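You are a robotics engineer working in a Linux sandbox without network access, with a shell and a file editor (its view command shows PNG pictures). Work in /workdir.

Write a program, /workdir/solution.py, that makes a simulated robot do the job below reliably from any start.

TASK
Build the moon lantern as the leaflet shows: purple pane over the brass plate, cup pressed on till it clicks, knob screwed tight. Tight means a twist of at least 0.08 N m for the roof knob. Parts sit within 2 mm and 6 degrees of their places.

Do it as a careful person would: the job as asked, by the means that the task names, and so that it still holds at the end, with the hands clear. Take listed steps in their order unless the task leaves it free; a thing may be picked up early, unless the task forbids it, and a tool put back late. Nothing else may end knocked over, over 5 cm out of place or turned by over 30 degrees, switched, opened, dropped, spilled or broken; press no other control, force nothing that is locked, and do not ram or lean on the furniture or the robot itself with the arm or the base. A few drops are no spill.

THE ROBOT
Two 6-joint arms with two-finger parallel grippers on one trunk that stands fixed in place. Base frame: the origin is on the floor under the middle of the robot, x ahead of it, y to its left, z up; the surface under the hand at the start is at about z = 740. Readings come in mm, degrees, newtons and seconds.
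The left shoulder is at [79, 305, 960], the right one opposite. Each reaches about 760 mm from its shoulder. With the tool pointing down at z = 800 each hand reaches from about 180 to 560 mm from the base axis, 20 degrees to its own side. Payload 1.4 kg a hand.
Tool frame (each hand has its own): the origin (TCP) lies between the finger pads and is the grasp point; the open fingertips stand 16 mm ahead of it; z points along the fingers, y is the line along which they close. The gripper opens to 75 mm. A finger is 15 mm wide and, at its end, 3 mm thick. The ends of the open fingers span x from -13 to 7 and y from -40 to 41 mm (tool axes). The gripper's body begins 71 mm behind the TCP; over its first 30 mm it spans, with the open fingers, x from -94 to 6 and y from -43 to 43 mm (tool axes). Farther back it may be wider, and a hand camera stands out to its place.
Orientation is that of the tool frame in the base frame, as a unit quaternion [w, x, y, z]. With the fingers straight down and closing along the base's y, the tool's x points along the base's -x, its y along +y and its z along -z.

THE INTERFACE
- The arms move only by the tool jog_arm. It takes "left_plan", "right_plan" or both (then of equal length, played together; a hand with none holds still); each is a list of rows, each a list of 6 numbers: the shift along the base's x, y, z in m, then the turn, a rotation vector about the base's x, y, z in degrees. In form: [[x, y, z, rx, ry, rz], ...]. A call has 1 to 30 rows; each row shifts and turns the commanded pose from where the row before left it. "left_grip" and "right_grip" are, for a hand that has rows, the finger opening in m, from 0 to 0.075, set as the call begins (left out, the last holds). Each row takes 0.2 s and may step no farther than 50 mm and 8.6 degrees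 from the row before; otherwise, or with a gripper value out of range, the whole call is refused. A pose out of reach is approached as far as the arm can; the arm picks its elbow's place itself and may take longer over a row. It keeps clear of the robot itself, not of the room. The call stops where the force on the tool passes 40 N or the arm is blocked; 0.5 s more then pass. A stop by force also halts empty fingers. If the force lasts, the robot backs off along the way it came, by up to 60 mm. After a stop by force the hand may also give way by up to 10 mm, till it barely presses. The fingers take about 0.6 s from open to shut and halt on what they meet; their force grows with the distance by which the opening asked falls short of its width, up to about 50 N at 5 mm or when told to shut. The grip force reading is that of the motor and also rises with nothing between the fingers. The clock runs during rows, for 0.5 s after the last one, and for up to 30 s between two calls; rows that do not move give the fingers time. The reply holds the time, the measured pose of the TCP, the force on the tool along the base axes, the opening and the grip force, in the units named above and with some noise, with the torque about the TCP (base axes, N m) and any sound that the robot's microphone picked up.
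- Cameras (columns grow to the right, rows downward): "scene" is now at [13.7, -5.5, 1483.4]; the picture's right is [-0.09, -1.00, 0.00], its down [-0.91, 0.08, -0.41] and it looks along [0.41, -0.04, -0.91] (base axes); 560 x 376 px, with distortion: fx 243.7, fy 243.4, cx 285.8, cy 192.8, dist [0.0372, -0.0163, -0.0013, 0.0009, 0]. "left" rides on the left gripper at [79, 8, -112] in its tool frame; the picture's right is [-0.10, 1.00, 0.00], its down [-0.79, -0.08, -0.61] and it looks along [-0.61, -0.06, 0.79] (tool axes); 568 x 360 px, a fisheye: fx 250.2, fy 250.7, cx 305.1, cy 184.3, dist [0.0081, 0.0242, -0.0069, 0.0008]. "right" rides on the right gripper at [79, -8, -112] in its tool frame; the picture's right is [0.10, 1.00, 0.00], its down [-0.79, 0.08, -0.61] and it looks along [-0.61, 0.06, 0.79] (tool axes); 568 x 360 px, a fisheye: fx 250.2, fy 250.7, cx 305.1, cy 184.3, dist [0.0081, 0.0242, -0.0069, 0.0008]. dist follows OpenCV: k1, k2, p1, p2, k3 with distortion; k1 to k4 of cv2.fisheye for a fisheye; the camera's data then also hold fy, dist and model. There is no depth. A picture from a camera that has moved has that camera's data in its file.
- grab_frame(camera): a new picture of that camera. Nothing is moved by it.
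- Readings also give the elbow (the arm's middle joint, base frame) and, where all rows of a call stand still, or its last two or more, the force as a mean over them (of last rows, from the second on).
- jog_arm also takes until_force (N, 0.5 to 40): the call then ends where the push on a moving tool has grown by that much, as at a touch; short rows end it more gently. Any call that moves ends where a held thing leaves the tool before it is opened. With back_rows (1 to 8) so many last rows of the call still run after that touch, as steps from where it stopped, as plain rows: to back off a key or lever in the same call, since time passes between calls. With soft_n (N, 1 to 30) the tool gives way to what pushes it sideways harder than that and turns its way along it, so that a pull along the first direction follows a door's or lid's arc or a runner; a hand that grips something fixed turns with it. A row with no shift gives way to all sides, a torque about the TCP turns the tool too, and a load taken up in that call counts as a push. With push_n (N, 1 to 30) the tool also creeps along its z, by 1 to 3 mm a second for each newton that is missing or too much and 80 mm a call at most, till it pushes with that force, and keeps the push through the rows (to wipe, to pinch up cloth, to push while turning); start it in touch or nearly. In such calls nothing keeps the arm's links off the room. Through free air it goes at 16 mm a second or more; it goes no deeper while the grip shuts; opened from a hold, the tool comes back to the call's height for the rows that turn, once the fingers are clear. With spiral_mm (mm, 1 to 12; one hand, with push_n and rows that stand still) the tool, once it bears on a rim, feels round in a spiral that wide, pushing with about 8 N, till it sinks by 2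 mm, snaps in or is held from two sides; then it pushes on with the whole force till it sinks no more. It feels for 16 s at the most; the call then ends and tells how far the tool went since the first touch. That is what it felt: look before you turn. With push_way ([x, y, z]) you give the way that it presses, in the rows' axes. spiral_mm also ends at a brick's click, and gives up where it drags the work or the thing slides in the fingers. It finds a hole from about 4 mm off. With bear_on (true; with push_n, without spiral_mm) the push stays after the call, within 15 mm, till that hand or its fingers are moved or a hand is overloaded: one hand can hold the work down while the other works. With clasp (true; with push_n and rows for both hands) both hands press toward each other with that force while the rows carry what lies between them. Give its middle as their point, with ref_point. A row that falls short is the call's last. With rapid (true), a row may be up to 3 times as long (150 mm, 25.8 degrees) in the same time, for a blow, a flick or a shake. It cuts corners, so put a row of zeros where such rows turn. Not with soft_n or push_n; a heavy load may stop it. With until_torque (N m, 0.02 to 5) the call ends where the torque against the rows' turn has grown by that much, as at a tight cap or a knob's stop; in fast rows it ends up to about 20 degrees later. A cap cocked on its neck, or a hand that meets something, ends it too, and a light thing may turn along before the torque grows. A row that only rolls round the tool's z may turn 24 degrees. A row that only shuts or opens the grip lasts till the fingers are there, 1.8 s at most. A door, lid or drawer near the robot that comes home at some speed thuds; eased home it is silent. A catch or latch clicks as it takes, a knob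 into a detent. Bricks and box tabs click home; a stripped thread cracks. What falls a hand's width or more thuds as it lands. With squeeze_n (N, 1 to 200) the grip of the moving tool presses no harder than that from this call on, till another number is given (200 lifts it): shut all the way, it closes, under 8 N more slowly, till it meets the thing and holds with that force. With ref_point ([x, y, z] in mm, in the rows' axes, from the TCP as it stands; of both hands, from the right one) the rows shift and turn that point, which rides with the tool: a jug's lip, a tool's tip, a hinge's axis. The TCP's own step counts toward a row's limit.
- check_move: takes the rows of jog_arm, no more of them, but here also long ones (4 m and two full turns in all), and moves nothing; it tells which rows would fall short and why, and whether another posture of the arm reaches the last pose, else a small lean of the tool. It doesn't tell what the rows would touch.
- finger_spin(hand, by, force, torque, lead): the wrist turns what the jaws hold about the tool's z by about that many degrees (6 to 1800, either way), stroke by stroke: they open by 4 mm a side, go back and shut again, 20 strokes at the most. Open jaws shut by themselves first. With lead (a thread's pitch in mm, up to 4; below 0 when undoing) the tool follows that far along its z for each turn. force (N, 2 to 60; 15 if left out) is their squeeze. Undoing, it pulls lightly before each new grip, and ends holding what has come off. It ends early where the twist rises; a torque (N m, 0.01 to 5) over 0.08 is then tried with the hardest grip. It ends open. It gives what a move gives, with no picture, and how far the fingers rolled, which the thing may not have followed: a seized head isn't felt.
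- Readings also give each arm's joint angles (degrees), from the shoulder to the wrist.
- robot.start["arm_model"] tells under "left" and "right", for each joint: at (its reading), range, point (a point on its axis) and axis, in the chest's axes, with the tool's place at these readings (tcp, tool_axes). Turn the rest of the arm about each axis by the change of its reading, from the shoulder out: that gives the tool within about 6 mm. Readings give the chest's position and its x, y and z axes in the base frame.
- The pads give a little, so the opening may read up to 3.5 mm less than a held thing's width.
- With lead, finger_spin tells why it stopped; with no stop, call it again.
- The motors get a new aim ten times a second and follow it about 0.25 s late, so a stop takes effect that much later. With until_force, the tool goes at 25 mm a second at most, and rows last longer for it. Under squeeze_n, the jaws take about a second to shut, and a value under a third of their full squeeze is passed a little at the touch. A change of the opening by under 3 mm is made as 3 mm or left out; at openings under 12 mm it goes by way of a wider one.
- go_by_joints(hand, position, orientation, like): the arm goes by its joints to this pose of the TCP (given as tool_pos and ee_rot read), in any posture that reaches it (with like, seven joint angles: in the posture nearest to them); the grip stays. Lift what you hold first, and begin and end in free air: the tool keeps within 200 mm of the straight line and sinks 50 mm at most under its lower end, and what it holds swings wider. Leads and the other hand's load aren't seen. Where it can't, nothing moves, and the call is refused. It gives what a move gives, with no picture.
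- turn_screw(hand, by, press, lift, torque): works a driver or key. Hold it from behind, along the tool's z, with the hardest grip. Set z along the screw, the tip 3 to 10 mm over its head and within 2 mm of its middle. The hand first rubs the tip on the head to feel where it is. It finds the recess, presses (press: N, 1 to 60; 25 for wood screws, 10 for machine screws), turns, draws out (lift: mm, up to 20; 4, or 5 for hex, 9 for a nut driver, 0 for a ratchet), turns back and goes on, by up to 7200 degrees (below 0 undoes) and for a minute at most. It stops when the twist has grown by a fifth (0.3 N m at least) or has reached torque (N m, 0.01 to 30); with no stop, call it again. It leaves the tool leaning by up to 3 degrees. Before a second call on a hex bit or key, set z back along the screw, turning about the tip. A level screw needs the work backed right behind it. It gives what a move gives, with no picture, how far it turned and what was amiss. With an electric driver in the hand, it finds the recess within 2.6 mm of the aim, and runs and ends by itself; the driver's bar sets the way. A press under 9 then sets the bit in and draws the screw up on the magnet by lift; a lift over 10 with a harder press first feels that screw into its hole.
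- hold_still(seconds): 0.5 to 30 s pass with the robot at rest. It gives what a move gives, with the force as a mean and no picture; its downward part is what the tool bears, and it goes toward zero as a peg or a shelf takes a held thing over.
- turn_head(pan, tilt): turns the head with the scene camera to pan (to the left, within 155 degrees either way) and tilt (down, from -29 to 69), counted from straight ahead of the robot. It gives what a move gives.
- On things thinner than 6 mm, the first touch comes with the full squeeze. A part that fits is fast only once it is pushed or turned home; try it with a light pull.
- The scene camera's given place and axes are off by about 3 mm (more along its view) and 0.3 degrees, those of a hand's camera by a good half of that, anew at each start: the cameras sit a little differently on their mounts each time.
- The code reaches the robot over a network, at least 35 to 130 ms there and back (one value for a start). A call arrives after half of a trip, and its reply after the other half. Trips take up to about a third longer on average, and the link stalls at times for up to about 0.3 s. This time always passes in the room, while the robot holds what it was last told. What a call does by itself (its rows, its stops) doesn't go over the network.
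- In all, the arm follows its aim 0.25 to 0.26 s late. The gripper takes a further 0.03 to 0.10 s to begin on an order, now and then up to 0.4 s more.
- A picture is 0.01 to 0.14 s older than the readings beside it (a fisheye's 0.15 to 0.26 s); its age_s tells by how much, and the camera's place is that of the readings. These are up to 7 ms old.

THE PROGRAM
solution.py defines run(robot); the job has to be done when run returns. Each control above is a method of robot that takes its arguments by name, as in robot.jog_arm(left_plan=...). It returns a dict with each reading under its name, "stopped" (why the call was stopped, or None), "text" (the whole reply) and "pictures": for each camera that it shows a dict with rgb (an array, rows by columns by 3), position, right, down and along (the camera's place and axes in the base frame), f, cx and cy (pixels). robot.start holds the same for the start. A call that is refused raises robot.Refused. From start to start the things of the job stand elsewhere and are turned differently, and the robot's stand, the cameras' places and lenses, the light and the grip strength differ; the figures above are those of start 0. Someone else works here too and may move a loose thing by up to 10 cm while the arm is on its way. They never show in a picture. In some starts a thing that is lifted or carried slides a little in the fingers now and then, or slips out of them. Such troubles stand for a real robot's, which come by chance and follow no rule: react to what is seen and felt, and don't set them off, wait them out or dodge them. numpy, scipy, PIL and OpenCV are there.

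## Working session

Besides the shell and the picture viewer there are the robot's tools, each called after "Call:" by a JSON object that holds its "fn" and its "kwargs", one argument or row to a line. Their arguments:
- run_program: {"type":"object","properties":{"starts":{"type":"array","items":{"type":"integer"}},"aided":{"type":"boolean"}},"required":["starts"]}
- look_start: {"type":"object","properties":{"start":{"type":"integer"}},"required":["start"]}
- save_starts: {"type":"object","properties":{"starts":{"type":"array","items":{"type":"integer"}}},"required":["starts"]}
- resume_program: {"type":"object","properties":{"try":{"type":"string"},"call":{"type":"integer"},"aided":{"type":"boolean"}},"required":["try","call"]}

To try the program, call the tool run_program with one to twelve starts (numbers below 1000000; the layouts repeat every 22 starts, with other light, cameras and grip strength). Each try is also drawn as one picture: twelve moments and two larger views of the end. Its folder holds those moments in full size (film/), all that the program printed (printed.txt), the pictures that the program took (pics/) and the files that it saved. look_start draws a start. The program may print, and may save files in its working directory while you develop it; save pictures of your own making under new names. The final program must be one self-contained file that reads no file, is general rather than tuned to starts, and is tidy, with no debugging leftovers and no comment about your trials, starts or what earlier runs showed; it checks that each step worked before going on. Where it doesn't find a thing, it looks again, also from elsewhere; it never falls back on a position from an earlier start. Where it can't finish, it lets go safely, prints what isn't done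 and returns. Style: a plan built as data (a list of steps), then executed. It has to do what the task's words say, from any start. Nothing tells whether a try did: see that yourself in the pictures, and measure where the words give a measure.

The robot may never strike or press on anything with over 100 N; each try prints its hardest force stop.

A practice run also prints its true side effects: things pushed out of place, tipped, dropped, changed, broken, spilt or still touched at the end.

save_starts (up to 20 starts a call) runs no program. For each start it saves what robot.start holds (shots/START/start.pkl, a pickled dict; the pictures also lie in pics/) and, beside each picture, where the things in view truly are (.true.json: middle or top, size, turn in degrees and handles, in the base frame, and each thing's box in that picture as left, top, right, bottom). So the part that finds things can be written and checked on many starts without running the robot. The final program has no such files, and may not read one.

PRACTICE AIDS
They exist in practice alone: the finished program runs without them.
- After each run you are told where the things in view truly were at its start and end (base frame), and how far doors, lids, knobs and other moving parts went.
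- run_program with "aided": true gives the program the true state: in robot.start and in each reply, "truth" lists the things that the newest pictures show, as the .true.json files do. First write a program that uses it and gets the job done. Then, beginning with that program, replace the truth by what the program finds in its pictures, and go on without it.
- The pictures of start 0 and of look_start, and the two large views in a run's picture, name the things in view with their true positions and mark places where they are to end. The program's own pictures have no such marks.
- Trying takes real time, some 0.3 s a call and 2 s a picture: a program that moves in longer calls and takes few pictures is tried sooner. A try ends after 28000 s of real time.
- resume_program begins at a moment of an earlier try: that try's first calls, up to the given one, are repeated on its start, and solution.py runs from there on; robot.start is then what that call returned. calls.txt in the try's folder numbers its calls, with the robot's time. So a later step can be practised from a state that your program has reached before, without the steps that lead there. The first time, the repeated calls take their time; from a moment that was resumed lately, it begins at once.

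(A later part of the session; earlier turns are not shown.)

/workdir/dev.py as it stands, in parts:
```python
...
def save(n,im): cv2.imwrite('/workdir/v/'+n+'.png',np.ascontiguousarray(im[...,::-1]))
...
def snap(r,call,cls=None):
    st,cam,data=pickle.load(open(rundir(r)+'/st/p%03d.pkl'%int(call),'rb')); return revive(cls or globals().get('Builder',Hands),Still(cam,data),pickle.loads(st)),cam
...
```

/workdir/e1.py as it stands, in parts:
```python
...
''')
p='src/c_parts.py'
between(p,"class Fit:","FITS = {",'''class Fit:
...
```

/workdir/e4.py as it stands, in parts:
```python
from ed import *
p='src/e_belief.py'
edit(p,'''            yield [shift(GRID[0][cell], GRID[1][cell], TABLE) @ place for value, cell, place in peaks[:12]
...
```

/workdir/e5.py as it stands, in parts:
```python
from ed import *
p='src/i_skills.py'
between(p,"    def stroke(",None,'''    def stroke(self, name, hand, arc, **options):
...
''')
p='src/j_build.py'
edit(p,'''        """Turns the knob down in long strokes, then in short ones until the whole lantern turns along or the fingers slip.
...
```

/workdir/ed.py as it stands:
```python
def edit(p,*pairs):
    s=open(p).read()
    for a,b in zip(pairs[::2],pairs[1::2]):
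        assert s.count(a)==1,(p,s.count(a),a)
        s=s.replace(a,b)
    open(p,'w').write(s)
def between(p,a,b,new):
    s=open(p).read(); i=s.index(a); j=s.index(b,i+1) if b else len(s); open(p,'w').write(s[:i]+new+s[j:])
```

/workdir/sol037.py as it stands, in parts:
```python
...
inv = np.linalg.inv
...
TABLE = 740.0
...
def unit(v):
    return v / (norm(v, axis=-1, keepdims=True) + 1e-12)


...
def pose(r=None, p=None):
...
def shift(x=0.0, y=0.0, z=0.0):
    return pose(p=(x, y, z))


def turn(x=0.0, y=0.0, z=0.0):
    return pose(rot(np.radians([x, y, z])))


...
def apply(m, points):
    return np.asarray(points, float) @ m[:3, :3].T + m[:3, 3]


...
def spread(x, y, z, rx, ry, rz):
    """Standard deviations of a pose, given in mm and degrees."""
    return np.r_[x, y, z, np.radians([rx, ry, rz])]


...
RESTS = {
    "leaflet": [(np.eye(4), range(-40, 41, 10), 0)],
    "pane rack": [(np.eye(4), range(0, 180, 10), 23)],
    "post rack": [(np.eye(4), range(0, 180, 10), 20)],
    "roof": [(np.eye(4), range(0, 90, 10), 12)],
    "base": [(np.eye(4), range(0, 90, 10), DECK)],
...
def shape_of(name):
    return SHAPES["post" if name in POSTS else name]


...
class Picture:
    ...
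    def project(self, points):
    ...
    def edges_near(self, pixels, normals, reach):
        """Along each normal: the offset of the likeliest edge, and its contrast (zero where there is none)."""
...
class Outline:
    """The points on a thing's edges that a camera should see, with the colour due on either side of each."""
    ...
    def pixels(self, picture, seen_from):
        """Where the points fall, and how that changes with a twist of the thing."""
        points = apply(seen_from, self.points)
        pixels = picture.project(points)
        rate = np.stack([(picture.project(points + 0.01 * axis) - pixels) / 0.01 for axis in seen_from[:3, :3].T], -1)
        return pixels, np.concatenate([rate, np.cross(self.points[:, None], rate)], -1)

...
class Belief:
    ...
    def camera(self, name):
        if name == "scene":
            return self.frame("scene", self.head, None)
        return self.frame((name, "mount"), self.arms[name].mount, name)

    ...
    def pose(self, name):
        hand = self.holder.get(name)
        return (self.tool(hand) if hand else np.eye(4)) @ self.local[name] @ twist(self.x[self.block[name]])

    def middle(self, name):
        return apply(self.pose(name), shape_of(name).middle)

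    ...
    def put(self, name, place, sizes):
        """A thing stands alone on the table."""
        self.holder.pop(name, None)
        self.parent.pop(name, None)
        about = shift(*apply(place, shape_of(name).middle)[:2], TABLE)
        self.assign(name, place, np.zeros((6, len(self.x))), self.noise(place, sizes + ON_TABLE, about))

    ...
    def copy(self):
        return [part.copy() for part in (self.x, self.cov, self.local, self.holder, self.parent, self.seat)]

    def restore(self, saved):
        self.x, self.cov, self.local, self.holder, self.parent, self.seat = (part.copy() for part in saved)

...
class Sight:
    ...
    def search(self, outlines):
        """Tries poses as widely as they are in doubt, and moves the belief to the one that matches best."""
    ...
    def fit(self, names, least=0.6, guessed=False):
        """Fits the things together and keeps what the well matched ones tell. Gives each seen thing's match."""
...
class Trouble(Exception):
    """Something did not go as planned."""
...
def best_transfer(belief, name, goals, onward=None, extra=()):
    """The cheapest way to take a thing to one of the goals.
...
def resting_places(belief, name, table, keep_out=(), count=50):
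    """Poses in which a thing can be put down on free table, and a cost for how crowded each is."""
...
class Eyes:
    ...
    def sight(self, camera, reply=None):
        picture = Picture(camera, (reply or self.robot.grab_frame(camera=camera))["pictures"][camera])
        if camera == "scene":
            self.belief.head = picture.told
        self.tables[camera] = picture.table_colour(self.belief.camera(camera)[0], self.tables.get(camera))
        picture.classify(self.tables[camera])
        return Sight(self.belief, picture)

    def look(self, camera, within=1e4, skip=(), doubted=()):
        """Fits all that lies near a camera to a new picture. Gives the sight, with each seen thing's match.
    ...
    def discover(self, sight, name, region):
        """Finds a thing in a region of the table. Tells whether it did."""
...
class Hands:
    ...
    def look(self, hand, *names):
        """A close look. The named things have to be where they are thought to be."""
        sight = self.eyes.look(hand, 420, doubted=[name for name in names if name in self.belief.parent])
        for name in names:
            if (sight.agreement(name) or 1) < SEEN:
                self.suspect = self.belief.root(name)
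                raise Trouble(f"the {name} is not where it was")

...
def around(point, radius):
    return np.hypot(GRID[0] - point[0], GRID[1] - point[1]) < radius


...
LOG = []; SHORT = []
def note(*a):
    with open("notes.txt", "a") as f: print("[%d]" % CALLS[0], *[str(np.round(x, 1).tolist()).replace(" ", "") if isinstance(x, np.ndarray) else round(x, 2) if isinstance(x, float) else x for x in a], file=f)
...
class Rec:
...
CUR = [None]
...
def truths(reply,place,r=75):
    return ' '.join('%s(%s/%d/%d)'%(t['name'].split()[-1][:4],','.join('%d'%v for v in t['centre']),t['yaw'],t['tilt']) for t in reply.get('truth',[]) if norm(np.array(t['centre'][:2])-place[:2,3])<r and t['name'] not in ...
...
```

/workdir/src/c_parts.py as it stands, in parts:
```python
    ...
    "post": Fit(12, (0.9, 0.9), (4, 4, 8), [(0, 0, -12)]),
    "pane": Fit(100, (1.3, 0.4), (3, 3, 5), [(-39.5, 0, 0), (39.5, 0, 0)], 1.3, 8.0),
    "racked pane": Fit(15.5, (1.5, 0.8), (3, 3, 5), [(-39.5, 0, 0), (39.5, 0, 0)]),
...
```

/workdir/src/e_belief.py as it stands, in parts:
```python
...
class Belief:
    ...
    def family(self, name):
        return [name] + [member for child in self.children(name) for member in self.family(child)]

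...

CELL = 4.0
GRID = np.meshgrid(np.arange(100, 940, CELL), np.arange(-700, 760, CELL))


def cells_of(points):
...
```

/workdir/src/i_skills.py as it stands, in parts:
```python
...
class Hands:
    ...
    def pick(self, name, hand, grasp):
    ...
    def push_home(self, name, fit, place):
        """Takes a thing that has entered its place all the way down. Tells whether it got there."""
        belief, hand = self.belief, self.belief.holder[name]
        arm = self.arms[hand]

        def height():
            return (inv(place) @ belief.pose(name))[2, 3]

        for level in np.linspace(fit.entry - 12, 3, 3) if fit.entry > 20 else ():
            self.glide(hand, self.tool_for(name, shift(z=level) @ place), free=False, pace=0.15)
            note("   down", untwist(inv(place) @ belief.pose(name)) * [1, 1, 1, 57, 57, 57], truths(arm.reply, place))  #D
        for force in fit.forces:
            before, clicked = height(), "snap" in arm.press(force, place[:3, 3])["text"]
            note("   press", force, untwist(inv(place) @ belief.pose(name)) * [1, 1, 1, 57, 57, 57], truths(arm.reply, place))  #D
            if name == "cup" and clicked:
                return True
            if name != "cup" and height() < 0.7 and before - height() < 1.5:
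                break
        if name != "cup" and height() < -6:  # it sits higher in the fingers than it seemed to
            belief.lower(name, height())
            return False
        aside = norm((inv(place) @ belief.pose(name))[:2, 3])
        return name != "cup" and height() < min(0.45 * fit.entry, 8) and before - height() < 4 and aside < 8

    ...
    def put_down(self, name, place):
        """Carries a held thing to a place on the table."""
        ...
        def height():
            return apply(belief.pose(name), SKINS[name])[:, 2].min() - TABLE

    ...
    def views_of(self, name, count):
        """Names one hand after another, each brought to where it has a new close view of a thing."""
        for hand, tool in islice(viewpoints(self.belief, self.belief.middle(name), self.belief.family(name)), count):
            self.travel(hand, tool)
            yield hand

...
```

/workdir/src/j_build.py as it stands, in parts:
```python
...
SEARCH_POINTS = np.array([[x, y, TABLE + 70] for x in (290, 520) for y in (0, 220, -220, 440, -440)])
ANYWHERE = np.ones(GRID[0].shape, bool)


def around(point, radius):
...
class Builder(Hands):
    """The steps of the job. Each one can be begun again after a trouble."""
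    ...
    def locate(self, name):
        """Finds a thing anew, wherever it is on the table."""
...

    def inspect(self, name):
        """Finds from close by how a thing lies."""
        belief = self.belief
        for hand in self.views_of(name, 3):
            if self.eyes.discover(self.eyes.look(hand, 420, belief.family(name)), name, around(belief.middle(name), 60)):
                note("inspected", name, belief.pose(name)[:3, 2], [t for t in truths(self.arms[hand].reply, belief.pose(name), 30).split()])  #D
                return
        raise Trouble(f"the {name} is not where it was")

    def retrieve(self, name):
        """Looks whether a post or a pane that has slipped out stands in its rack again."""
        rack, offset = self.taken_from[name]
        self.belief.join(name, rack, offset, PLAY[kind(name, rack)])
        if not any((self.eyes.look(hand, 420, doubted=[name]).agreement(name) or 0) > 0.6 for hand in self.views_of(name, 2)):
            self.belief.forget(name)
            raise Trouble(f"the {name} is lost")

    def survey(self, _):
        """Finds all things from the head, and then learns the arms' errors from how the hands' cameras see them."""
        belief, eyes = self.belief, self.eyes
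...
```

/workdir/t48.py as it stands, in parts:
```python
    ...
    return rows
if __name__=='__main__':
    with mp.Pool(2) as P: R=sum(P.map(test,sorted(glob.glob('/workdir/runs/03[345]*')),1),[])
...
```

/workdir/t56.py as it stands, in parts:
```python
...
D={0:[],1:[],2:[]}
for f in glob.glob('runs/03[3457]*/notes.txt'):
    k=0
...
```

```bash
cd /workdir && sed -n 1,159p src/d_picture.py; sed -n 122,207p src/a_geom.py
```

```text
# ---------------------------------------------------------------- pictures

TURNS = 8


class Picture:
    """One picture with its lens, and maps of where it shows each colour and edges of each direction."""

    def __init__(self, camera, data):
        self.camera, self.rgb = camera, np.asarray(data["rgb"])
        self.focal = np.array([data["f"], data.get("fy", data["f"])])
        self.centre = np.array([data["cx"], data["cy"]])
        self.lens, self.fisheye = np.asarray(data["dist"], float), data["model"] == "fisheye"
        left, _, right = np.linalg.svd(np.array([data["right"], data["down"], data["along"]]).T)
        self.told = pose(left @ right, data["position"])
        self.size = np.array(self.rgb.shape[1::-1])
        self.light = ((np.arange(256) / 255) ** 1.5).astype(np.float32)[self.rgb]
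        self.maps = {}

    def project(self, points):
        k = self.lens
        if self.fisheye:
            radius = np.hypot(points[..., 0], points[..., 1]) + 1e-9
            angle = np.arctan2(radius, points[..., 2])
            a2 = angle * angle
            scale = angle * (1 + a2 * (k[0] + a2 * (k[1] + a2 * (k[2] + a2 * k[3])))) / radius
            return points[..., :2] * scale[..., None] * self.focal + self.centre
        x, y = (np.clip(points[..., i] / np.maximum(points[..., 2], 1), -2, 2) for i in (0, 1))
        r2 = x * x + y * y
        scale = 1 + r2 * (k[0] + r2 * (k[1] + r2 * k[4]))
        return np.stack([x * scale + 2 * k[2] * x * y + k[3] * (r2 + 2 * x * x),
                         y * scale + k[2] * (r2 + 2 * y * y) + 2 * k[3] * x * y], -1) * self.focal + self.centre

    def shows(self, points):
        pixels = self.project(points)
        ahead = unit(points)[..., 2] > 0.45
        return ahead & (pixels > 4).all(-1) & (pixels < self.size - 5).all(-1)

    def sample(self, image, pixels):
        pixels = pixels.astype(np.float32)
        return cv2.remap(image, pixels[..., 0], pixels[..., 1], cv2.INTER_LINEAR)

    def table_colour(self, eye, known=None):
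        """The commonest tint where the table must be, or the known one if too little of it is in view."""
        x, y = np.meshgrid(np.arange(340, 700, 6.0), np.arange(-450, 550, 6.0))
        points = apply(inv(eye), np.stack([x, y, 0 * x + TABLE], -1))
        shown = self.shows(points)
        values = self.sample(self.rgb, self.project(points))[shown].astype(np.float32) / 255
        usual = TABLE_COLOUR if known is None else known
        ratios = np.log((values + 0.01) / usual)
        alike = np.abs(ratios - ratios[:, 1:2]).max(1) < (0.22 if known is None else 0.09)
        values = values[alike & (ratios[:, 1] > -0.45) & (values[:, 1] > 1.03 * values[:, [0, 2]].max(1))]
        return np.median(values, 0) if len(values) > (50 if known is None else 1500) else usual

    def classify(self, table):
        gains = (TABLE_COLOUR / table / 255).astype(np.float32)
        balanced = self.rgb * gains
        glare = np.clip((self.rgb.min(2, keepdims=True) - np.float32(225)) / 25, 0, 1)
        hsv = cv2.cvtColor(balanced + glare * (balanced.max(2, keepdims=True) - balanced), cv2.COLOR_RGB2HSV)
        channels = ((hsv[..., 0] + 130) % 360 - 130, hsv[..., 1].copy(), hsv[..., 2].copy())
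        self.colour = np.zeros((len(COLOURS) + 1,) + self.rgb.shape[:2], np.float32)
        for image, ranges in zip(self.colour, COLOURS.values()):
            depth = [np.minimum(c - low, high - c) / soft for c, (low, high), soft in zip(channels, ranges, (7, 0.1, 0.1))]
            np.clip(np.minimum(np.minimum(depth[0], depth[1]), depth[2]) + 0.5, 0, 1, out=image)

    def stack(self, blur):
        """The colour maps followed by the edge maps, blurred and flattened."""
        if not self.maps:
            smooth = cv2.GaussianBlur(self.rgb.astype(np.float32), (0, 0), 0.7)
            gx, gy = (cv2.Sobel(smooth, -1, *order, scale=1 / 8) for order in ((1, 0), (0, 1)))
            total = np.ones((1, 3), np.float32)
            xx, yy, xy = (cv2.transform(a * b, total) for a, b in ((gx, gx), (gy, gy), (gx, gy)))
            same, differ = (xx - yy) / (xx + yy + 60), 2 * xy / (xx + yy + 60)
            angles = np.arange(TURNS, dtype=np.float32) * np.float32(2 * np.pi / TURNS)
            self.maps[0] = [*self.colour] + [same * np.cos(a) + differ * np.sin(a) for a in angles]
        if blur not in self.maps:
            self.maps[blur] = np.array([cv2.GaussianBlur(m, (0, 0), blur) for m in self.maps[0]]).ravel()
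        return self.maps[blur]

    def flat_index(self, channel, pixels):
        column = np.clip(np.rint(pixels[..., 0]).astype(int), 0, self.size[0] - 1)
        row = np.clip(np.rint(pixels[..., 1]).astype(int), 0, self.size[1] - 1)
        return (channel * self.size[1] + row) * self.size[0] + column

    def edges_near(self, pixels, normals, reach):
        """Along each normal: the offset of the likeliest edge, and its contrast (zero where there is none)."""
        offsets = np.arange(-reach - 1.5, reach + 1.51, 0.5)
        line = pixels[:, None] + offsets[None, :, None] * normals[:, None]
        aside = normals[:, None, ::-1] * [0.8, -0.8]
        profile = sum(self.sample(self.light, line + k * aside) for k in (-1, 0, 1)) / 3
        slope = norm(profile[:, 2:] - profile[:, :-2], axis=2) / np.sqrt(profile.mean((1, 2)) + 0.01)[:, None]
        before, here, after, offsets = slope[:, :-2], slope[:, 1:-1], slope[:, 2:], offsets[2:-2]
        merit = (here >= before) * (here >= after) * here / (here + 0.12) * np.exp(-0.5 * (offsets / reach) ** 2)
        best, rows = merit.argmax(1), np.arange(len(pixels))
        a, b, c = before[rows, best], here[rows, best], after[rows, best]
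        offset = offsets[best] + 0.25 * np.clip((a - c) / np.minimum(a - 2 * b + c, -1e-9), -1, 1)
        return offset, b * (merit[rows, best] > 0)


def hidden(eye, points, bodies):
    """Which of the points lie behind one of the bodies, each given as pose, shape and margin."""
    behind = np.zeros(len(points), bool)
    way = unit(points - eye)
    for place, shape, margin in bodies:
        to = apply(place, shape.middle) - eye
        near = np.flatnonzero(~behind & (to @ to - np.maximum(way @ to, 0) ** 2 < (shape.radius + margin) ** 2))
        if len(near):
            back = inv(place)
            behind[near] = shape.hit(apply(back, eye), apply(back, points[near]), margin)[0] < 1
    return behind


class Outline:
    """The points on a thing's edges that a camera should see, with the colour due on either side of each."""

    def __init__(self, picture, shape, seen_from, bodies):
        eye = inv(seen_from)[:3, 3]
        view = eye - shape.points
        one, other = (shape.n1 * view).sum(1), (shape.n2 * view).sum(1)
        keep = np.flatnonzero(np.where(shape.sharp, (one > 0) | (other > 0), one * other < 0))
        keep = keep[shape.hit(eye, shape.points[keep], -0.15)[0] > 1]
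        self.whole = len(keep)
        keep = keep[picture.shows(apply(seen_from, shape.points[keep]))]
        keep = keep[~hidden(np.zeros(3), apply(seen_from, shape.points[keep]), bodies)]
        points, along, view = shape.points[keep], shape.along[keep], view[keep]
        across = unit(np.cross(view, along)) * (norm(view, axis=1) / picture.focal[0])[:, None]
        pixels = picture.project(apply(seen_from, points))
        ahead = picture.project(apply(seen_from, points + along)) - pixels
        normals = unit(ahead)[:, ::-1] * [1, -1]
        normals *= np.sign(((picture.project(apply(seen_from, points + across)) - pixels) * normals).sum(1))[:, None]
        solid = shape.hit(eye, np.vstack([points + k * across for k in (0.4, -0.4, 1.6, -1.6)]))[1].reshape(4, -1)
        rim = (solid[:2] < 0).any(0)
        gaps = pixels[None] - pixels[:, None]
        crowded = ((np.abs((gaps * normals[:, None]).sum(2)) < 2.2) & (np.abs(normals @ normals.T) > 0.8)
                   & (np.abs((gaps * unit(ahead)[:, None]).sum(2)) < np.maximum(2.5, 2.5 * norm(ahead, axis=1))[:, None])
                   & (norm(np.cross(points[None] - points[:, None], along[:, None]), axis=2) > 1.5)).any(1)
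        use = (rim | ~crowded) & (norm(ahead, axis=1) * norm(view, axis=1) > 0.15 * picture.focal[0])
        self.share = len(keep) / max(self.whole, 1)
        self.points, self.normals, self.rim = points[use], normals[use], rim[use]
        self.sides = shape.colours[solid[2:, use]]
        self.pixel_mm = norm(view[use], axis=1) / picture.focal[0]

    def pixels(self, picture, seen_from):
        """Where the points fall, and how that changes with a twist of the thing."""
        points = apply(seen_from, self.points)
        pixels = picture.project(points)
        rate = np.stack([(picture.project(points + 0.01 * axis) - pixels) / 0.01 for axis in seen_from[:3, :3].T], -1)
        return pixels, np.concatenate([rate, np.cross(self.points[:, None], rate)], -1)

    def probes(self, pixels):
        """Places, maps and weights whose weighted sum is high where the thing is: its edges, and its colour inside only."""
        angle = np.arctan2(self.normals[:, 1], self.normals[:, 0])
        edge = len(COLOURS) + 1 + np.rint(angle / np.pi * TURNS).astype(int) % TURNS
        own = np.where(self.sides < 0, self.sides[::-1], self.sides)
        weight = np.where(self.sides < 0, -0.5, 0.5 + 0.3 * self.rim) * (own >= 0)
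        return (np.stack([pixels, pixels + 1.6 * self.normals, pixels - 1.6 * self.normals], 1),
                np.c_[edge, own.T % (len(COLOURS) + 1)], np.c_[0.5 + 0.5 * self.rim, weight.T])
    return np.c_[x + diameter / 2 * np.cos(t), y + diameter / 2 * np.sin(t), np.full(count, float(z))]


class Shape:
    """A rigid thing as convex solids, which hide what is behind them, and edges, which are looked for."""

    def __init__(self):
        self.solids, self.edges, self.corners = [], [], []

    def solid(self, *rings, colour=None):
        points = np.vstack(rings)
        planes = np.unique(ConvexHull(points).equations.round(5), axis=0)
        middle = (points.min(0) + points.max(0)) / 2
        self.solids.append((planes, middle, norm(points - middle, axis=1).max(), colour))
        self.corners.append(points)
        return self

    def outline(self, *rings, hole=False):
        """Edges of the surface through a rising stack of rings; a single ring is a mark on a top face."""
        count = len(rings[0])
        nxt = np.roll(np.arange(count), -1)
        sides = [unit(np.cross(b[nxt] - a, b - a[nxt])) * (-1 if hole else 1) for a, b in zip(rings, rings[1:])]
        top = np.tile(UP, (count, 1))
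        faces = [-top] + sides + [top] if sides else [top, top]
        for k, ring in enumerate(rings):
            for i in range(count):
                n1, n2 = faces[k][i], faces[k + 1][i]
                self.edges.append((ring[i], ring[nxt[i]], n1, n2, not sides or n1 @ n2 < 0.85))
        for k, side in enumerate(sides):
            for i in range(count):
                self.edges.append((rings[k][i], rings[k + 1][i], side[i - 1], side[i], side[i - 1] @ side[i] < 0.85))
        return self

    def body(self, *rings, colour=None):
        return self.solid(*rings, colour=colour).outline(*rings)

    def done(self, step=2.5):
        rows = []
        for k, (a, b, _, _, _) in enumerate(self.edges):
            count = max(1, int(round(norm(b - a) / step)))
            keep = range(1, count - 1) if count > 6 else range(count)
            rows += [(k, (i + 0.5) / count) for i in keep]
        self.edge = np.array([r[0] for r in rows], int)
        self.part = np.array([r[1] for r in rows])
        a, b, self.n1, self.n2, self.sharp = (np.array([e[i] for e in self.edges])[self.edge] for i in range(5))
        self.points, self.along = a + self.part[:, None] * (b - a), unit(b - a)
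        self.box = np.array([np.vstack(self.corners).min(0), np.vstack(self.corners).max(0)])
        self.middle, self.radius = self.box.mean(0), norm(self.box[1] - self.box[0]) / 2
        self.colours = np.array([list(COLOURS).index(s[3]) if s[3] else -1 for s in self.solids] + [-1])
        return self

    def hit(self, eye, ends, grow=0.0):
        """For lines from eye to ends: the share of the way at which each first meets the shape, and the solid met."""
        way = ends - eye
        length = norm(way, axis=1)
        first, which = np.full(len(ends), np.inf), np.full(len(ends), -1)
        for k, (planes, middle, radius, _) in enumerate(self.solids):
            to = middle - eye
            near = np.flatnonzero(to @ to - (way @ to / length) ** 2 < (radius + 2 * abs(grow)) ** 2)
            if not len(near):
                continue
            rate = way[near] @ planes[:, :3].T
            rate[np.abs(rate) < 1e-9] = 1e-9
            t = (grow - planes[:, :3] @ eye - planes[:, 3]) / rate
            enter, leave = np.where(rate < 0, t, 0).max(1), np.where(rate > 0, t, np.inf).min(1)
            met = (enter < leave) & (enter < first[near])
            first[near[met]], which[near[met]] = enter[met], k
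        return first, which

    def distance(self, points):
        """A lower bound of each point's distance from the shape; below zero inside."""
        return np.min([(points @ s[0][:, :3].T + s[0][:, 3]).max(1) for s in self.solids], axis=0)

    def skin(self, step):
        """Points about a step apart all over the surface."""
        grid = np.stack(np.meshgrid(*[np.linspace(a, b, int((b - a) / step) + 2) for a, b in self.box.T]), -1)
        points = [self.points[::max(1, int(step / 4))]]
        for planes, *_ in self.solids:
            near = grid.reshape(-1, 3)
            near = near[np.abs((near @ planes[:, :3].T + planes[:, 3]).max(1)) < step / 2]
            for _ in range(3):
                depth = near @ planes[:, :3].T + planes[:, 3]
                near = near - planes[depth.argmax(1), :3] * depth.max(1)[:, None]
            points.append(near)
        points = np.vstack(self.corners + points)
        return points[np.unique(np.floor(points / (0.8 * step)), axis=0, return_index=True)[1]]
```

```bash
cd /workdir && cat > t57.py <<'E'
from dev import *
import re
items=[]
for f in sorted(glob.glob('runs/03[3457]*/notes.txt')):
    for l in open(f):
        if 'inspected knob' in l:
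            m=re.search(r'knob\((\d+),(-?\d+),(\d+)/(-?\d+)/(\d+)\)',l)
            if m: items.append((f.split('/')[1],int(l[1:l.index(']')]),eval(l.split()[3]),[int(x) for x in m.groups()]))
if __name__=='__main__':
    ims=[]
    for run,c,est,tr in items:
        if not(run.startswith('037') or tr[4]!=90): continue
        h,cam=snap(run,c); b=h.belief; S=h.eyes.sight(cam); u=S.picture.project(apply(inv(b.camera(cam)[0]),np.array([tr[:3]],float)))[0].round().astype(int)
        im=np.pad(S.picture.rgb,((40,40),(40,40),(0,0)))[u[1]+10:u[1]+70,u[0]+10:u[0]+70]; im=cv2.resize((255*(im/255.)**.75).astype(np.uint8),None,fx=3.6,fy=3.6,interpolation=cv2.INTER_CUBIC)
        cv2.putText(im,'%s/%d t%d'%(run[9:],c,tr[4]),(2,14),0,.5,(255,0,255),1); ims.append(im)
    while len(ims)%7: ims.append(ims[0]*0)
    save('a',np.vstack([np.hstack(ims[i:i+7]) for i in range(0,len(ims),7)]))
E
python t57.py
```

```text
(no output)
```

View /workdir/v/a.png

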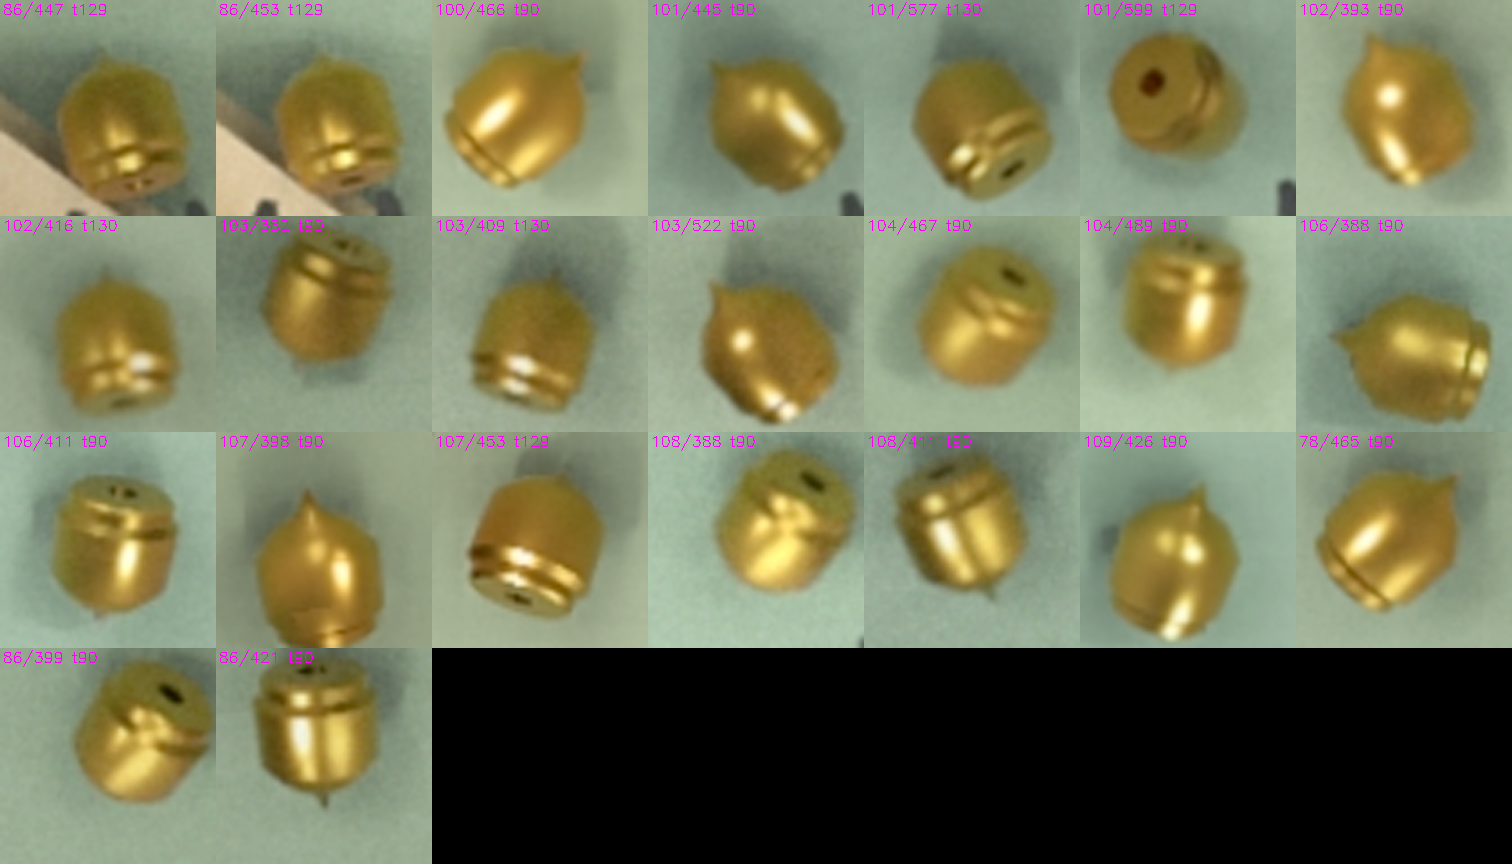

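```bash
cd /workdir && cat > t58.py <<'E'
from t57 import *
import multiprocessing as mp
def attitudes(S,name='knob'):
    b=S.belief; saved=b.copy(); mid=b.middle(name); shape=shape_of(name); out=[]; p=S.picture; ch=shape.colours[0]
    for rest,yaws,_ in RESTS[name]:
        for yaw in yaws:
            b.restore(saved); b.put(name,shift(*mid[:2],TABLE)@turn(z=yaw)@shift(*-apply(rest,shape.middle)[:2])@rest,spread(6,6,0,0,0,12))
            m=S.fit([name],0.3,guessed=True).get(name,0); rel=inv(b.camera(p.camera)[0])@b.pose(name)
            o=Outline(p,shape,rel,[]); px,_=o.pixels(p,rel); off,con=p.edges_near(px[o.rim],o.normals[o.rim],2.5)
            mask=np.zeros(p.rgb.shape[:2],np.uint8)
            for c in shape.corners: cv2.fillConvexPoly(mask,cv2.convexHull(np.rint(16*p.project(apply(rel,c))).astype(np.int32)),255,cv2.LINE_AA,4)
            out.append(dict(axis=b.pose(name)[:3,2],m=m,rms=np.sqrt(np.minimum(off**2,2.25).mean()),rel=rel,mid=b.middle(name)))
    b.restore(saved); return out
def job(it):
    run,c,est,tr=it; h,cam=snap(run,c); S=h.eyes.look(cam,420,['knob']); h.eyes.discover(S,'knob',around(h.belief.middle('knob'),60))
    return dict(it=it,A=attitudes(S),eye=h.belief.camera(cam)[0])
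if __name__=='__main__':
    with mp.Pool(2) as P: R=P.map(job,items)
    pickle.dump(R,open('t58.pkl','wb'))
    for r in R:
        run,c,est,tr=r['it']; A=sorted(r['A'],key=lambda a:-a['m']); best=A[0]; riv=next(a for a in A if a['axis']@best['axis']<.85)
        B=sorted(r['A'],key=lambda a:a['rms']); rv=next(a for a in B if a['axis']@B[0]['axis']<.85)
        f=lambda a:'%4d/%3d'%(np.degrees(np.arctan2(a['axis'][1],a['axis'][0])),np.degrees(np.arccos(a['axis'][2].clip(-1,1))))
        print(run[1:3],run[9:],c,'tr %4d/%3d'%tuple(tr[3:]),'was',f(dict(axis=unit(np.array(est)))),'| %s %.2f riv %s %.2f'%(f(best),best['m'],f(riv),riv['m']),'| %s %.2f riv %s %.2f'%(f(B[0]),B[0]['rms'],f(rv),rv['rms']))
E
time python t58.py
```

```text
33 52 410 tr   42/ 90 was   41/ 90 |   41/ 89 0.90 riv  -59/129 0.83 |   41/ 89 0.48 riv  -59/129 0.72
33 52 430 tr  -60/ 90 was   29/ 90 |   28/ 89 0.88 riv  140/129 0.75 |   28/ 89 0.54 riv -162/128 0.89
33 55 405 tr  -14/ 90 was  -16/ 90 |  -14/ 89 0.83 riv -109/  0 0.74 |  -14/ 89 0.64 riv   64/128 0.72
33 56 465 tr   41/ 90 was   36/ 90 |   40/ 90 0.91 riv -127/128 0.89 |   40/ 90 0.41 riv -127/128 0.48
33 58 399 tr  123/ 90 was  126/ 90 |  123/ 90 0.91 riv  -64/128 0.90 |  123/ 90 0.37 riv  -64/128 0.43
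33 60 421 tr  -33/ 90 was  -32/ 90 |  -33/ 89 0.91 riv  151/ 89 0.79 |  -33/ 89 0.48 riv  151/ 89 0.62
33 60 441 tr    0/ 90 was   90/ 90 |   90/ 89 0.92 riv   99/129 0.81 |   90/ 89 0.46 riv    3/ 89 0.70
34 44 40 tr   83/ 90 was   84/ 90 |   83/ 89 0.90 riv   93/128 0.89 |   83/ 89 0.47 riv   93/128 0.57
34 44 400 tr   30/ 90 was  -60/ 90 |  -60/ 90 0.91 riv  -62/128 0.80 |  -60/ 90 0.44 riv -150/ 89 0.77
34 45 379 tr   -4/ 90 was   -5/ 90 |   -3/ 89 0.88 riv  155/129 0.78 |   -3/ 89 0.48 riv  120/128 0.83
34 46 362 tr   -4/ 90 was   -5/ 90 |   -3/ 89 0.86 riv  152/129 0.83 |   -3/ 89 0.65 riv  152/129 0.70
34 47 380 tr -100/ 90 was -101/ 90 | -100/ 90 0.82 riv  -94/128 0.73 | -101/ 90 0.59 riv -139/128 0.85
34 47 390 tr  -13/ 90 was -101/ 90 | -101/ 90 0.84 riv  -98/128 0.76 | -101/ 90 0.55 riv  -98/128 0.78
34 48 382 tr  -95/ 90 was  -95/ 90 |  -94/ 90 0.90 riv   85/129 0.87 |  -94/ 90 0.45 riv   85/129 0.59
34 50 439 tr    5/ 90 was    5/ 90 | -130/ 90 0.78 riv    3/ 89 0.78 | -130/ 90 0.64 riv    3/ 89 0.68
34 54 373 tr   -6/ 90 was   -5/ 90 |   -4/ 89 0.82 riv   10/128 0.77 |   -4/ 89 0.59 riv   10/128 0.82
34 61 396 tr  -12/ 90 was  -11/ 90 |  -12/ 89 0.85 riv  160/ 89 0.82 |   -9/ 90 0.66 riv  160/ 89 0.69
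34 61 421 tr  -30/ 90 was   60/ 90 |   59/ 90 0.87 riv -102/129 0.85 |   59/ 90 0.57 riv -102/129 0.58
34 62 386 tr   -8/ 90 was  -11/ 90 |   -6/ 89 0.88 riv  148/129 0.86 |   -6/ 89 0.45 riv  148/129 0.61
34 65 395 tr -100/ 90 was -101/ 90 | -101/ 90 0.90 riv   85/128 0.89 | -101/ 90 0.35 riv   85/128 0.46
35 71 462 tr  -29/ 90 was  -29/ 90 |  -29/ 89 0.93 riv    2/128 0.82 |  -29/ 89 0.37 riv -110/129 0.73
35 71 482 tr    0/ 90 was  -90/ 90 |  -89/ 90 0.93 riv  -77/129 0.90 |  -89/ 90 0.36 riv  -77/129 0.46
35 73 454 tr   40/ 90 was   36/ 90 |   39/ 89 0.91 riv -145/ 89 0.83 |   39/ 89 0.43 riv -145/ 89 0.63
35 73 480 tr -148/ 90 was  -60/ 90 |  117/128 0.91 riv  -59/ 90 0.88 |  117/128 0.37 riv  -59/ 90 0.54
35 74 403 tr   42/ 90 was   45/ 90 |   42/ 90 0.92 riv  -60/128 0.86 |   42/ 90 0.38 riv  -60/128 0.61
35 74 423 tr  -90/ 90 was    0/ 90 |    0/ 89 0.91 riv  157/129 0.79 |    0/ 89 0.39 riv   15/128 0.85
35 75 379 tr   88/ 90 was   90/ 90 |   89/ 89 0.85 riv  143/ 89 0.81 |   89/ 89 0.63 riv -149/ 90 0.72
35 75 405 tr    5/ 90 was   95/ 90 |  -74/128 0.91 riv   93/ 90 0.87 |  -74/128 0.45 riv   93/ 90 0.57
35 78 487 tr   41/ 90 was   45/ 90 |   42/ 90 0.88 riv -127/128 0.87 | -127/128 0.52 riv   42/ 90 0.55
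35 79 406 tr  -37/ 90 was  -36/ 90 |  130/128 0.90 riv  -36/ 89 0.88 |  130/128 0.36 riv  -23/129 0.52
35 80 364 tr  123/ 90 was  126/ 90 |  124/ 90 0.89 riv  -64/128 0.88 |  124/ 90 0.47 riv  -64/128 0.51
35 81 436 tr   19/ 90 was   18/ 90 |   19/ 89 0.90 riv   20/128 0.83 |   19/ 89 0.49 riv   20/128 0.68
35 82 446 tr  -33/ 90 was  -32/ 90 |  -33/ 89 0.92 riv  -11/128 0.82 |  -33/ 89 0.48 riv  -11/128 0.75
35 82 468 tr  -30/ 90 was   60/ 90 |   60/ 89 0.94 riv   66/129 0.84 |   60/ 89 0.34 riv  -26/ 89 0.78
35 85 405 tr  -58/ 90 was  -60/ 90 |  -58/ 89 0.84 riv  -65/128 0.76 |  -58/ 89 0.50 riv   29/ 89 0.79
35 86 387 tr  -64/ 90 was  -66/ 90 |  -64/ 90 0.90 riv  -47/128 0.78 |  -64/ 90 0.51 riv  120/ 89 0.77
35 86 409 tr    0/ 90 was  -90/ 90 |  -88/ 90 0.91 riv  -97/128 0.80 |  -88/ 90 0.47 riv  -97/128 0.78
35 86 426 tr -144/ 90 was  -53/ 90 |  -54/ 89 0.83 riv  -69/128 0.78 |  -54/ 89 0.54 riv   67/ 89 0.81
35 86 447 tr   -2/129 was -126/ 90 | -121/128 0.89 riv   52/128 0.86 | -121/128 0.46 riv -126/ 90 0.66
35 86 453 tr   -2/129 was -126/ 90 | -122/128 0.89 riv   54/128 0.87 | -122/128 0.55 riv -127/ 90 0.64
35 93 492 tr  -29/ 90 was  -29/ 90 |  -29/ 89 0.83 riv    6/128 0.79 |  -29/ 89 0.52 riv    6/128 0.74
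35 93 512 tr   30/ 90 was  -60/ 90 |  101/129 0.89 riv  -60/ 89 0.86 |  101/129 0.42 riv  -60/ 89 0.57
37 100 466 tr   41/ 90 was   36/ 90 |   40/ 90 0.89 riv -126/128 0.87 |   40/ 90 0.44 riv -126/128 0.54
37 101 445 tr  -37/ 90 was  129/127 |  128/128 0.89 riv  -37/ 90 0.88 |  130/128 0.39 riv  -37/ 90 0.48
37 101 577 tr   62/130 was  -82/126 |  114/128 0.90 riv  -88/129 0.84 |  114/128 0.42 riv   98/ 89 0.70
37 101 599 tr   37/129 was   97/126 |   93/128 0.83 riv  -68/129 0.76 |  105/129 0.61 riv  -68/129 0.66
37 102 393 tr  123/ 90 was  -66/128 |  -65/128 0.88 riv  123/ 90 0.86 |  -65/128 0.40 riv  123/ 90 0.56
37 102 416 tr -143/130 was    0/  0 |   80/128 0.81 riv  103/  0 0.80 | -100/129 0.57 riv   80/128 0.74
37 103 382 tr   19/ 90 was   23/128 |   19/ 89 0.91 riv   25/128 0.82 |   19/ 89 0.39 riv   25/128 0.71
37 103 409 tr   38/130 was -105/129 | -106/129 0.83 riv   62/128 0.81 |   62/128 0.53 riv -106/129 0.70
37 103 522 tr   17/ 90 was  106/ 90 |  106/ 90 0.87 riv  -85/128 0.87 |  -85/128 0.52 riv  106/ 90 0.52
37 104 467 tr  -33/ 90 was  -36/ 90 |  -32/ 89 0.89 riv   98/128 0.77 |  -32/ 89 0.46 riv  149/ 89 0.60
37 104 489 tr    0/ 90 was   90/ 90 |   90/ 89 0.87 riv   96/129 0.78 |   90/ 89 0.39 riv    3/ 89 0.74
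37 106 388 tr   -8/ 90 was   -5/ 90 |   -9/ 89 0.89 riv  153/128 0.84 |   -8/ 89 0.59 riv  153/128 0.64
37 106 411 tr    0/ 90 was   90/ 90 |   90/ 89 0.94 riv   95/128 0.82 |   90/ 89 0.37 riv   95/128 0.78
37 107 398 tr  -58/ 90 was  119/126 |  121/128 0.89 riv  -56/ 89 0.87 |  121/128 0.44 riv  -56/ 89 0.56
37 107 453 tr   99/129 was   75/126 |   76/128 0.92 riv  -90/128 0.87 |   75/128 0.35 riv  -90/128 0.58
37 108 388 tr  -64/ 90 was  -66/ 90 |  -64/ 89 0.89 riv  -42/128 0.77 |  -64/ 89 0.50 riv  121/ 89 0.64
37 108 411 tr    0/ 90 was  -90/ 90 |  -91/ 90 0.86 riv  -96/128 0.81 |  -91/ 90 0.42 riv -106/128 0.69
37 109 426 tr -100/ 90 was -101/ 90 | -100/ 90 0.90 riv   84/128 0.89 | -101/ 90 0.43 riv   84/128 0.46
37 78 465 tr   41/ 90 was   36/ 90 |   40/ 90 0.90 riv -126/128 0.88 |   40/ 90 0.43 riv -126/128 0.51
37 86 399 tr  -64/ 90 was  -66/ 90 |  -63/ 89 0.91 riv  -49/128 0.79 |  -63/ 89 0.42 riv  121/ 89 0.71
37 86 421 tr  179/ 90 was  -90/ 90 |  -91/ 89 0.90 riv    2/  0 0.80 |  -91/ 89 0.35 riv   -3/ 89 0.74
real	1m6.954s
user	2m9.450s
sys	0m1.448s
```

```bash
cd /workdir && python - <<'E'
from ed import *
edit('src/e_belief.py','''

CELL = 4.0
''','''
    def try_poses(self, name, places, doubt):
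        """Fits a thing from each of these poses, moved to where it is. Gives the matches and the fitted poses."""
        belief, saved, middle, results = self.belief, self.belief.copy(), self.belief.middle(name), []
        for place in places:
            belief.put(name, shift(*(middle - apply(place, shape_of(name).middle))[:2]) @ place, spread(6, 6, 0, 0, 0, doubt))
            results.append((self.fit([name], 0.3, guessed=True).get(name, 0), belief.pose(name)))
            belief.restore(saved)
        return map(np.array, zip(*results))


CELL = 4.0
''')
between('src/j_build.py','    def inspect(self, name):','    def retrieve','''    def inspect(self, name):
        """Finds from close by how a thing lies. One view can mislead, so all its poses are tried in several."""
        belief, totals, views = self.belief, 0, 0
        places = [shift(z=TABLE) @ turn(z=yaw) @ rest for rest, yaws, _ in RESTS[name] for yaw in yaws]
        for hand in self.views_of(name, 5):
            sight = self.eyes.look(hand, 420, belief.family(name))
            if self.eyes.discover(sight, name, around(belief.middle(name), 60)):
                matches, places = sight.try_poses(name, places, 4 if views else 12)
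                totals, views = totals + matches, views + 1
                best = places[totals.argmax()]
                belief.put(name, best, spread(3, 3, 0, 0, 0, 4))
                sight.fit([name], guessed=True)
                note("inspected", name, belief.pose(name)[:3, 2], round(totals.max() - totals[places[:, :3, 2] @ best[:3, 2] < 0.85].max(), 2), truths(self.arms[hand].reply, belief.pose(name), 30))  #D
                if views > 1 and totals.max() > totals[places[:, :3, 2] @ best[:3, 2] < 0.85].max() + PLAIN_LEAD:
                    break
        if not views:
            raise Trouble(f"the {name} is not where it was")

''')
edit('src/j_build.py','ANYWHERE = np.ones(GRID[0].shape, bool)\n','ANYWHERE = np.ones(GRID[0].shape, bool)\nPLAIN_LEAD = 0.15  # a pose whose matches add up to this much more than any unlike one\'s is the true one\n')
edit('src/i_skills.py','''        for level in np.linspace(fit.entry - 12, 3, 3) if fit.entry > 20 else ():
''','''        for level in (fit.entry - 12, fit.entry - 24, fit.entry / 2, fit.entry / 4, 3) if fit.entry > 20 else ():
''','''truths(arm.reply, place))  #D
        for force''','''truths(arm.reply, place))  #D
            if height() > level + 6:
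                return False
        for force''')
edit('src/c_parts.py','1.3, 8.0),','1.3, 8.0, depth=4.0),')
E
cat x8.py; cat > x10.py <<'E'
def run(robot):
    global PLAIN_LEAD
    PLAIN_LEAD = 9
    h = CUR[0] = Builder(Rec(robot)); b = h.belief
    try:
        h.survey(None)
        if "knob" not in b.local: h.locate("knob")
        h.inspect("knob")
        for k in (2, 1):
            keep = RESTS["knob"]; RESTS["knob"] = keep[k:k + 1]
            places, crowding = resting_places(b, "knob", h.eyes.table); RESTS["knob"] = keep
            t = best_transfer(b, "knob", places, crowding); note("TO", k, t.cost, t.hand, t.hand and places[t.goal][:3, 2])
            if not t.hand: continue
            h.pick("knob", t.hand, t.grasp); h.put_down("knob", places[t.goal]); h.inspect("knob")
    except Trouble as e: note("TROUBLE", e)
    pickle.dump(LOG, open("log.pkl", "wb"))
E
python mk.py x10.py
```

```text
exec(open('/workdir/xlib.py').read())
def main(robot):
    h=CUR[0]=Builder(robot); undone=carry_out(h,PLAN); print('undone',len(undone))
2534 lines
```

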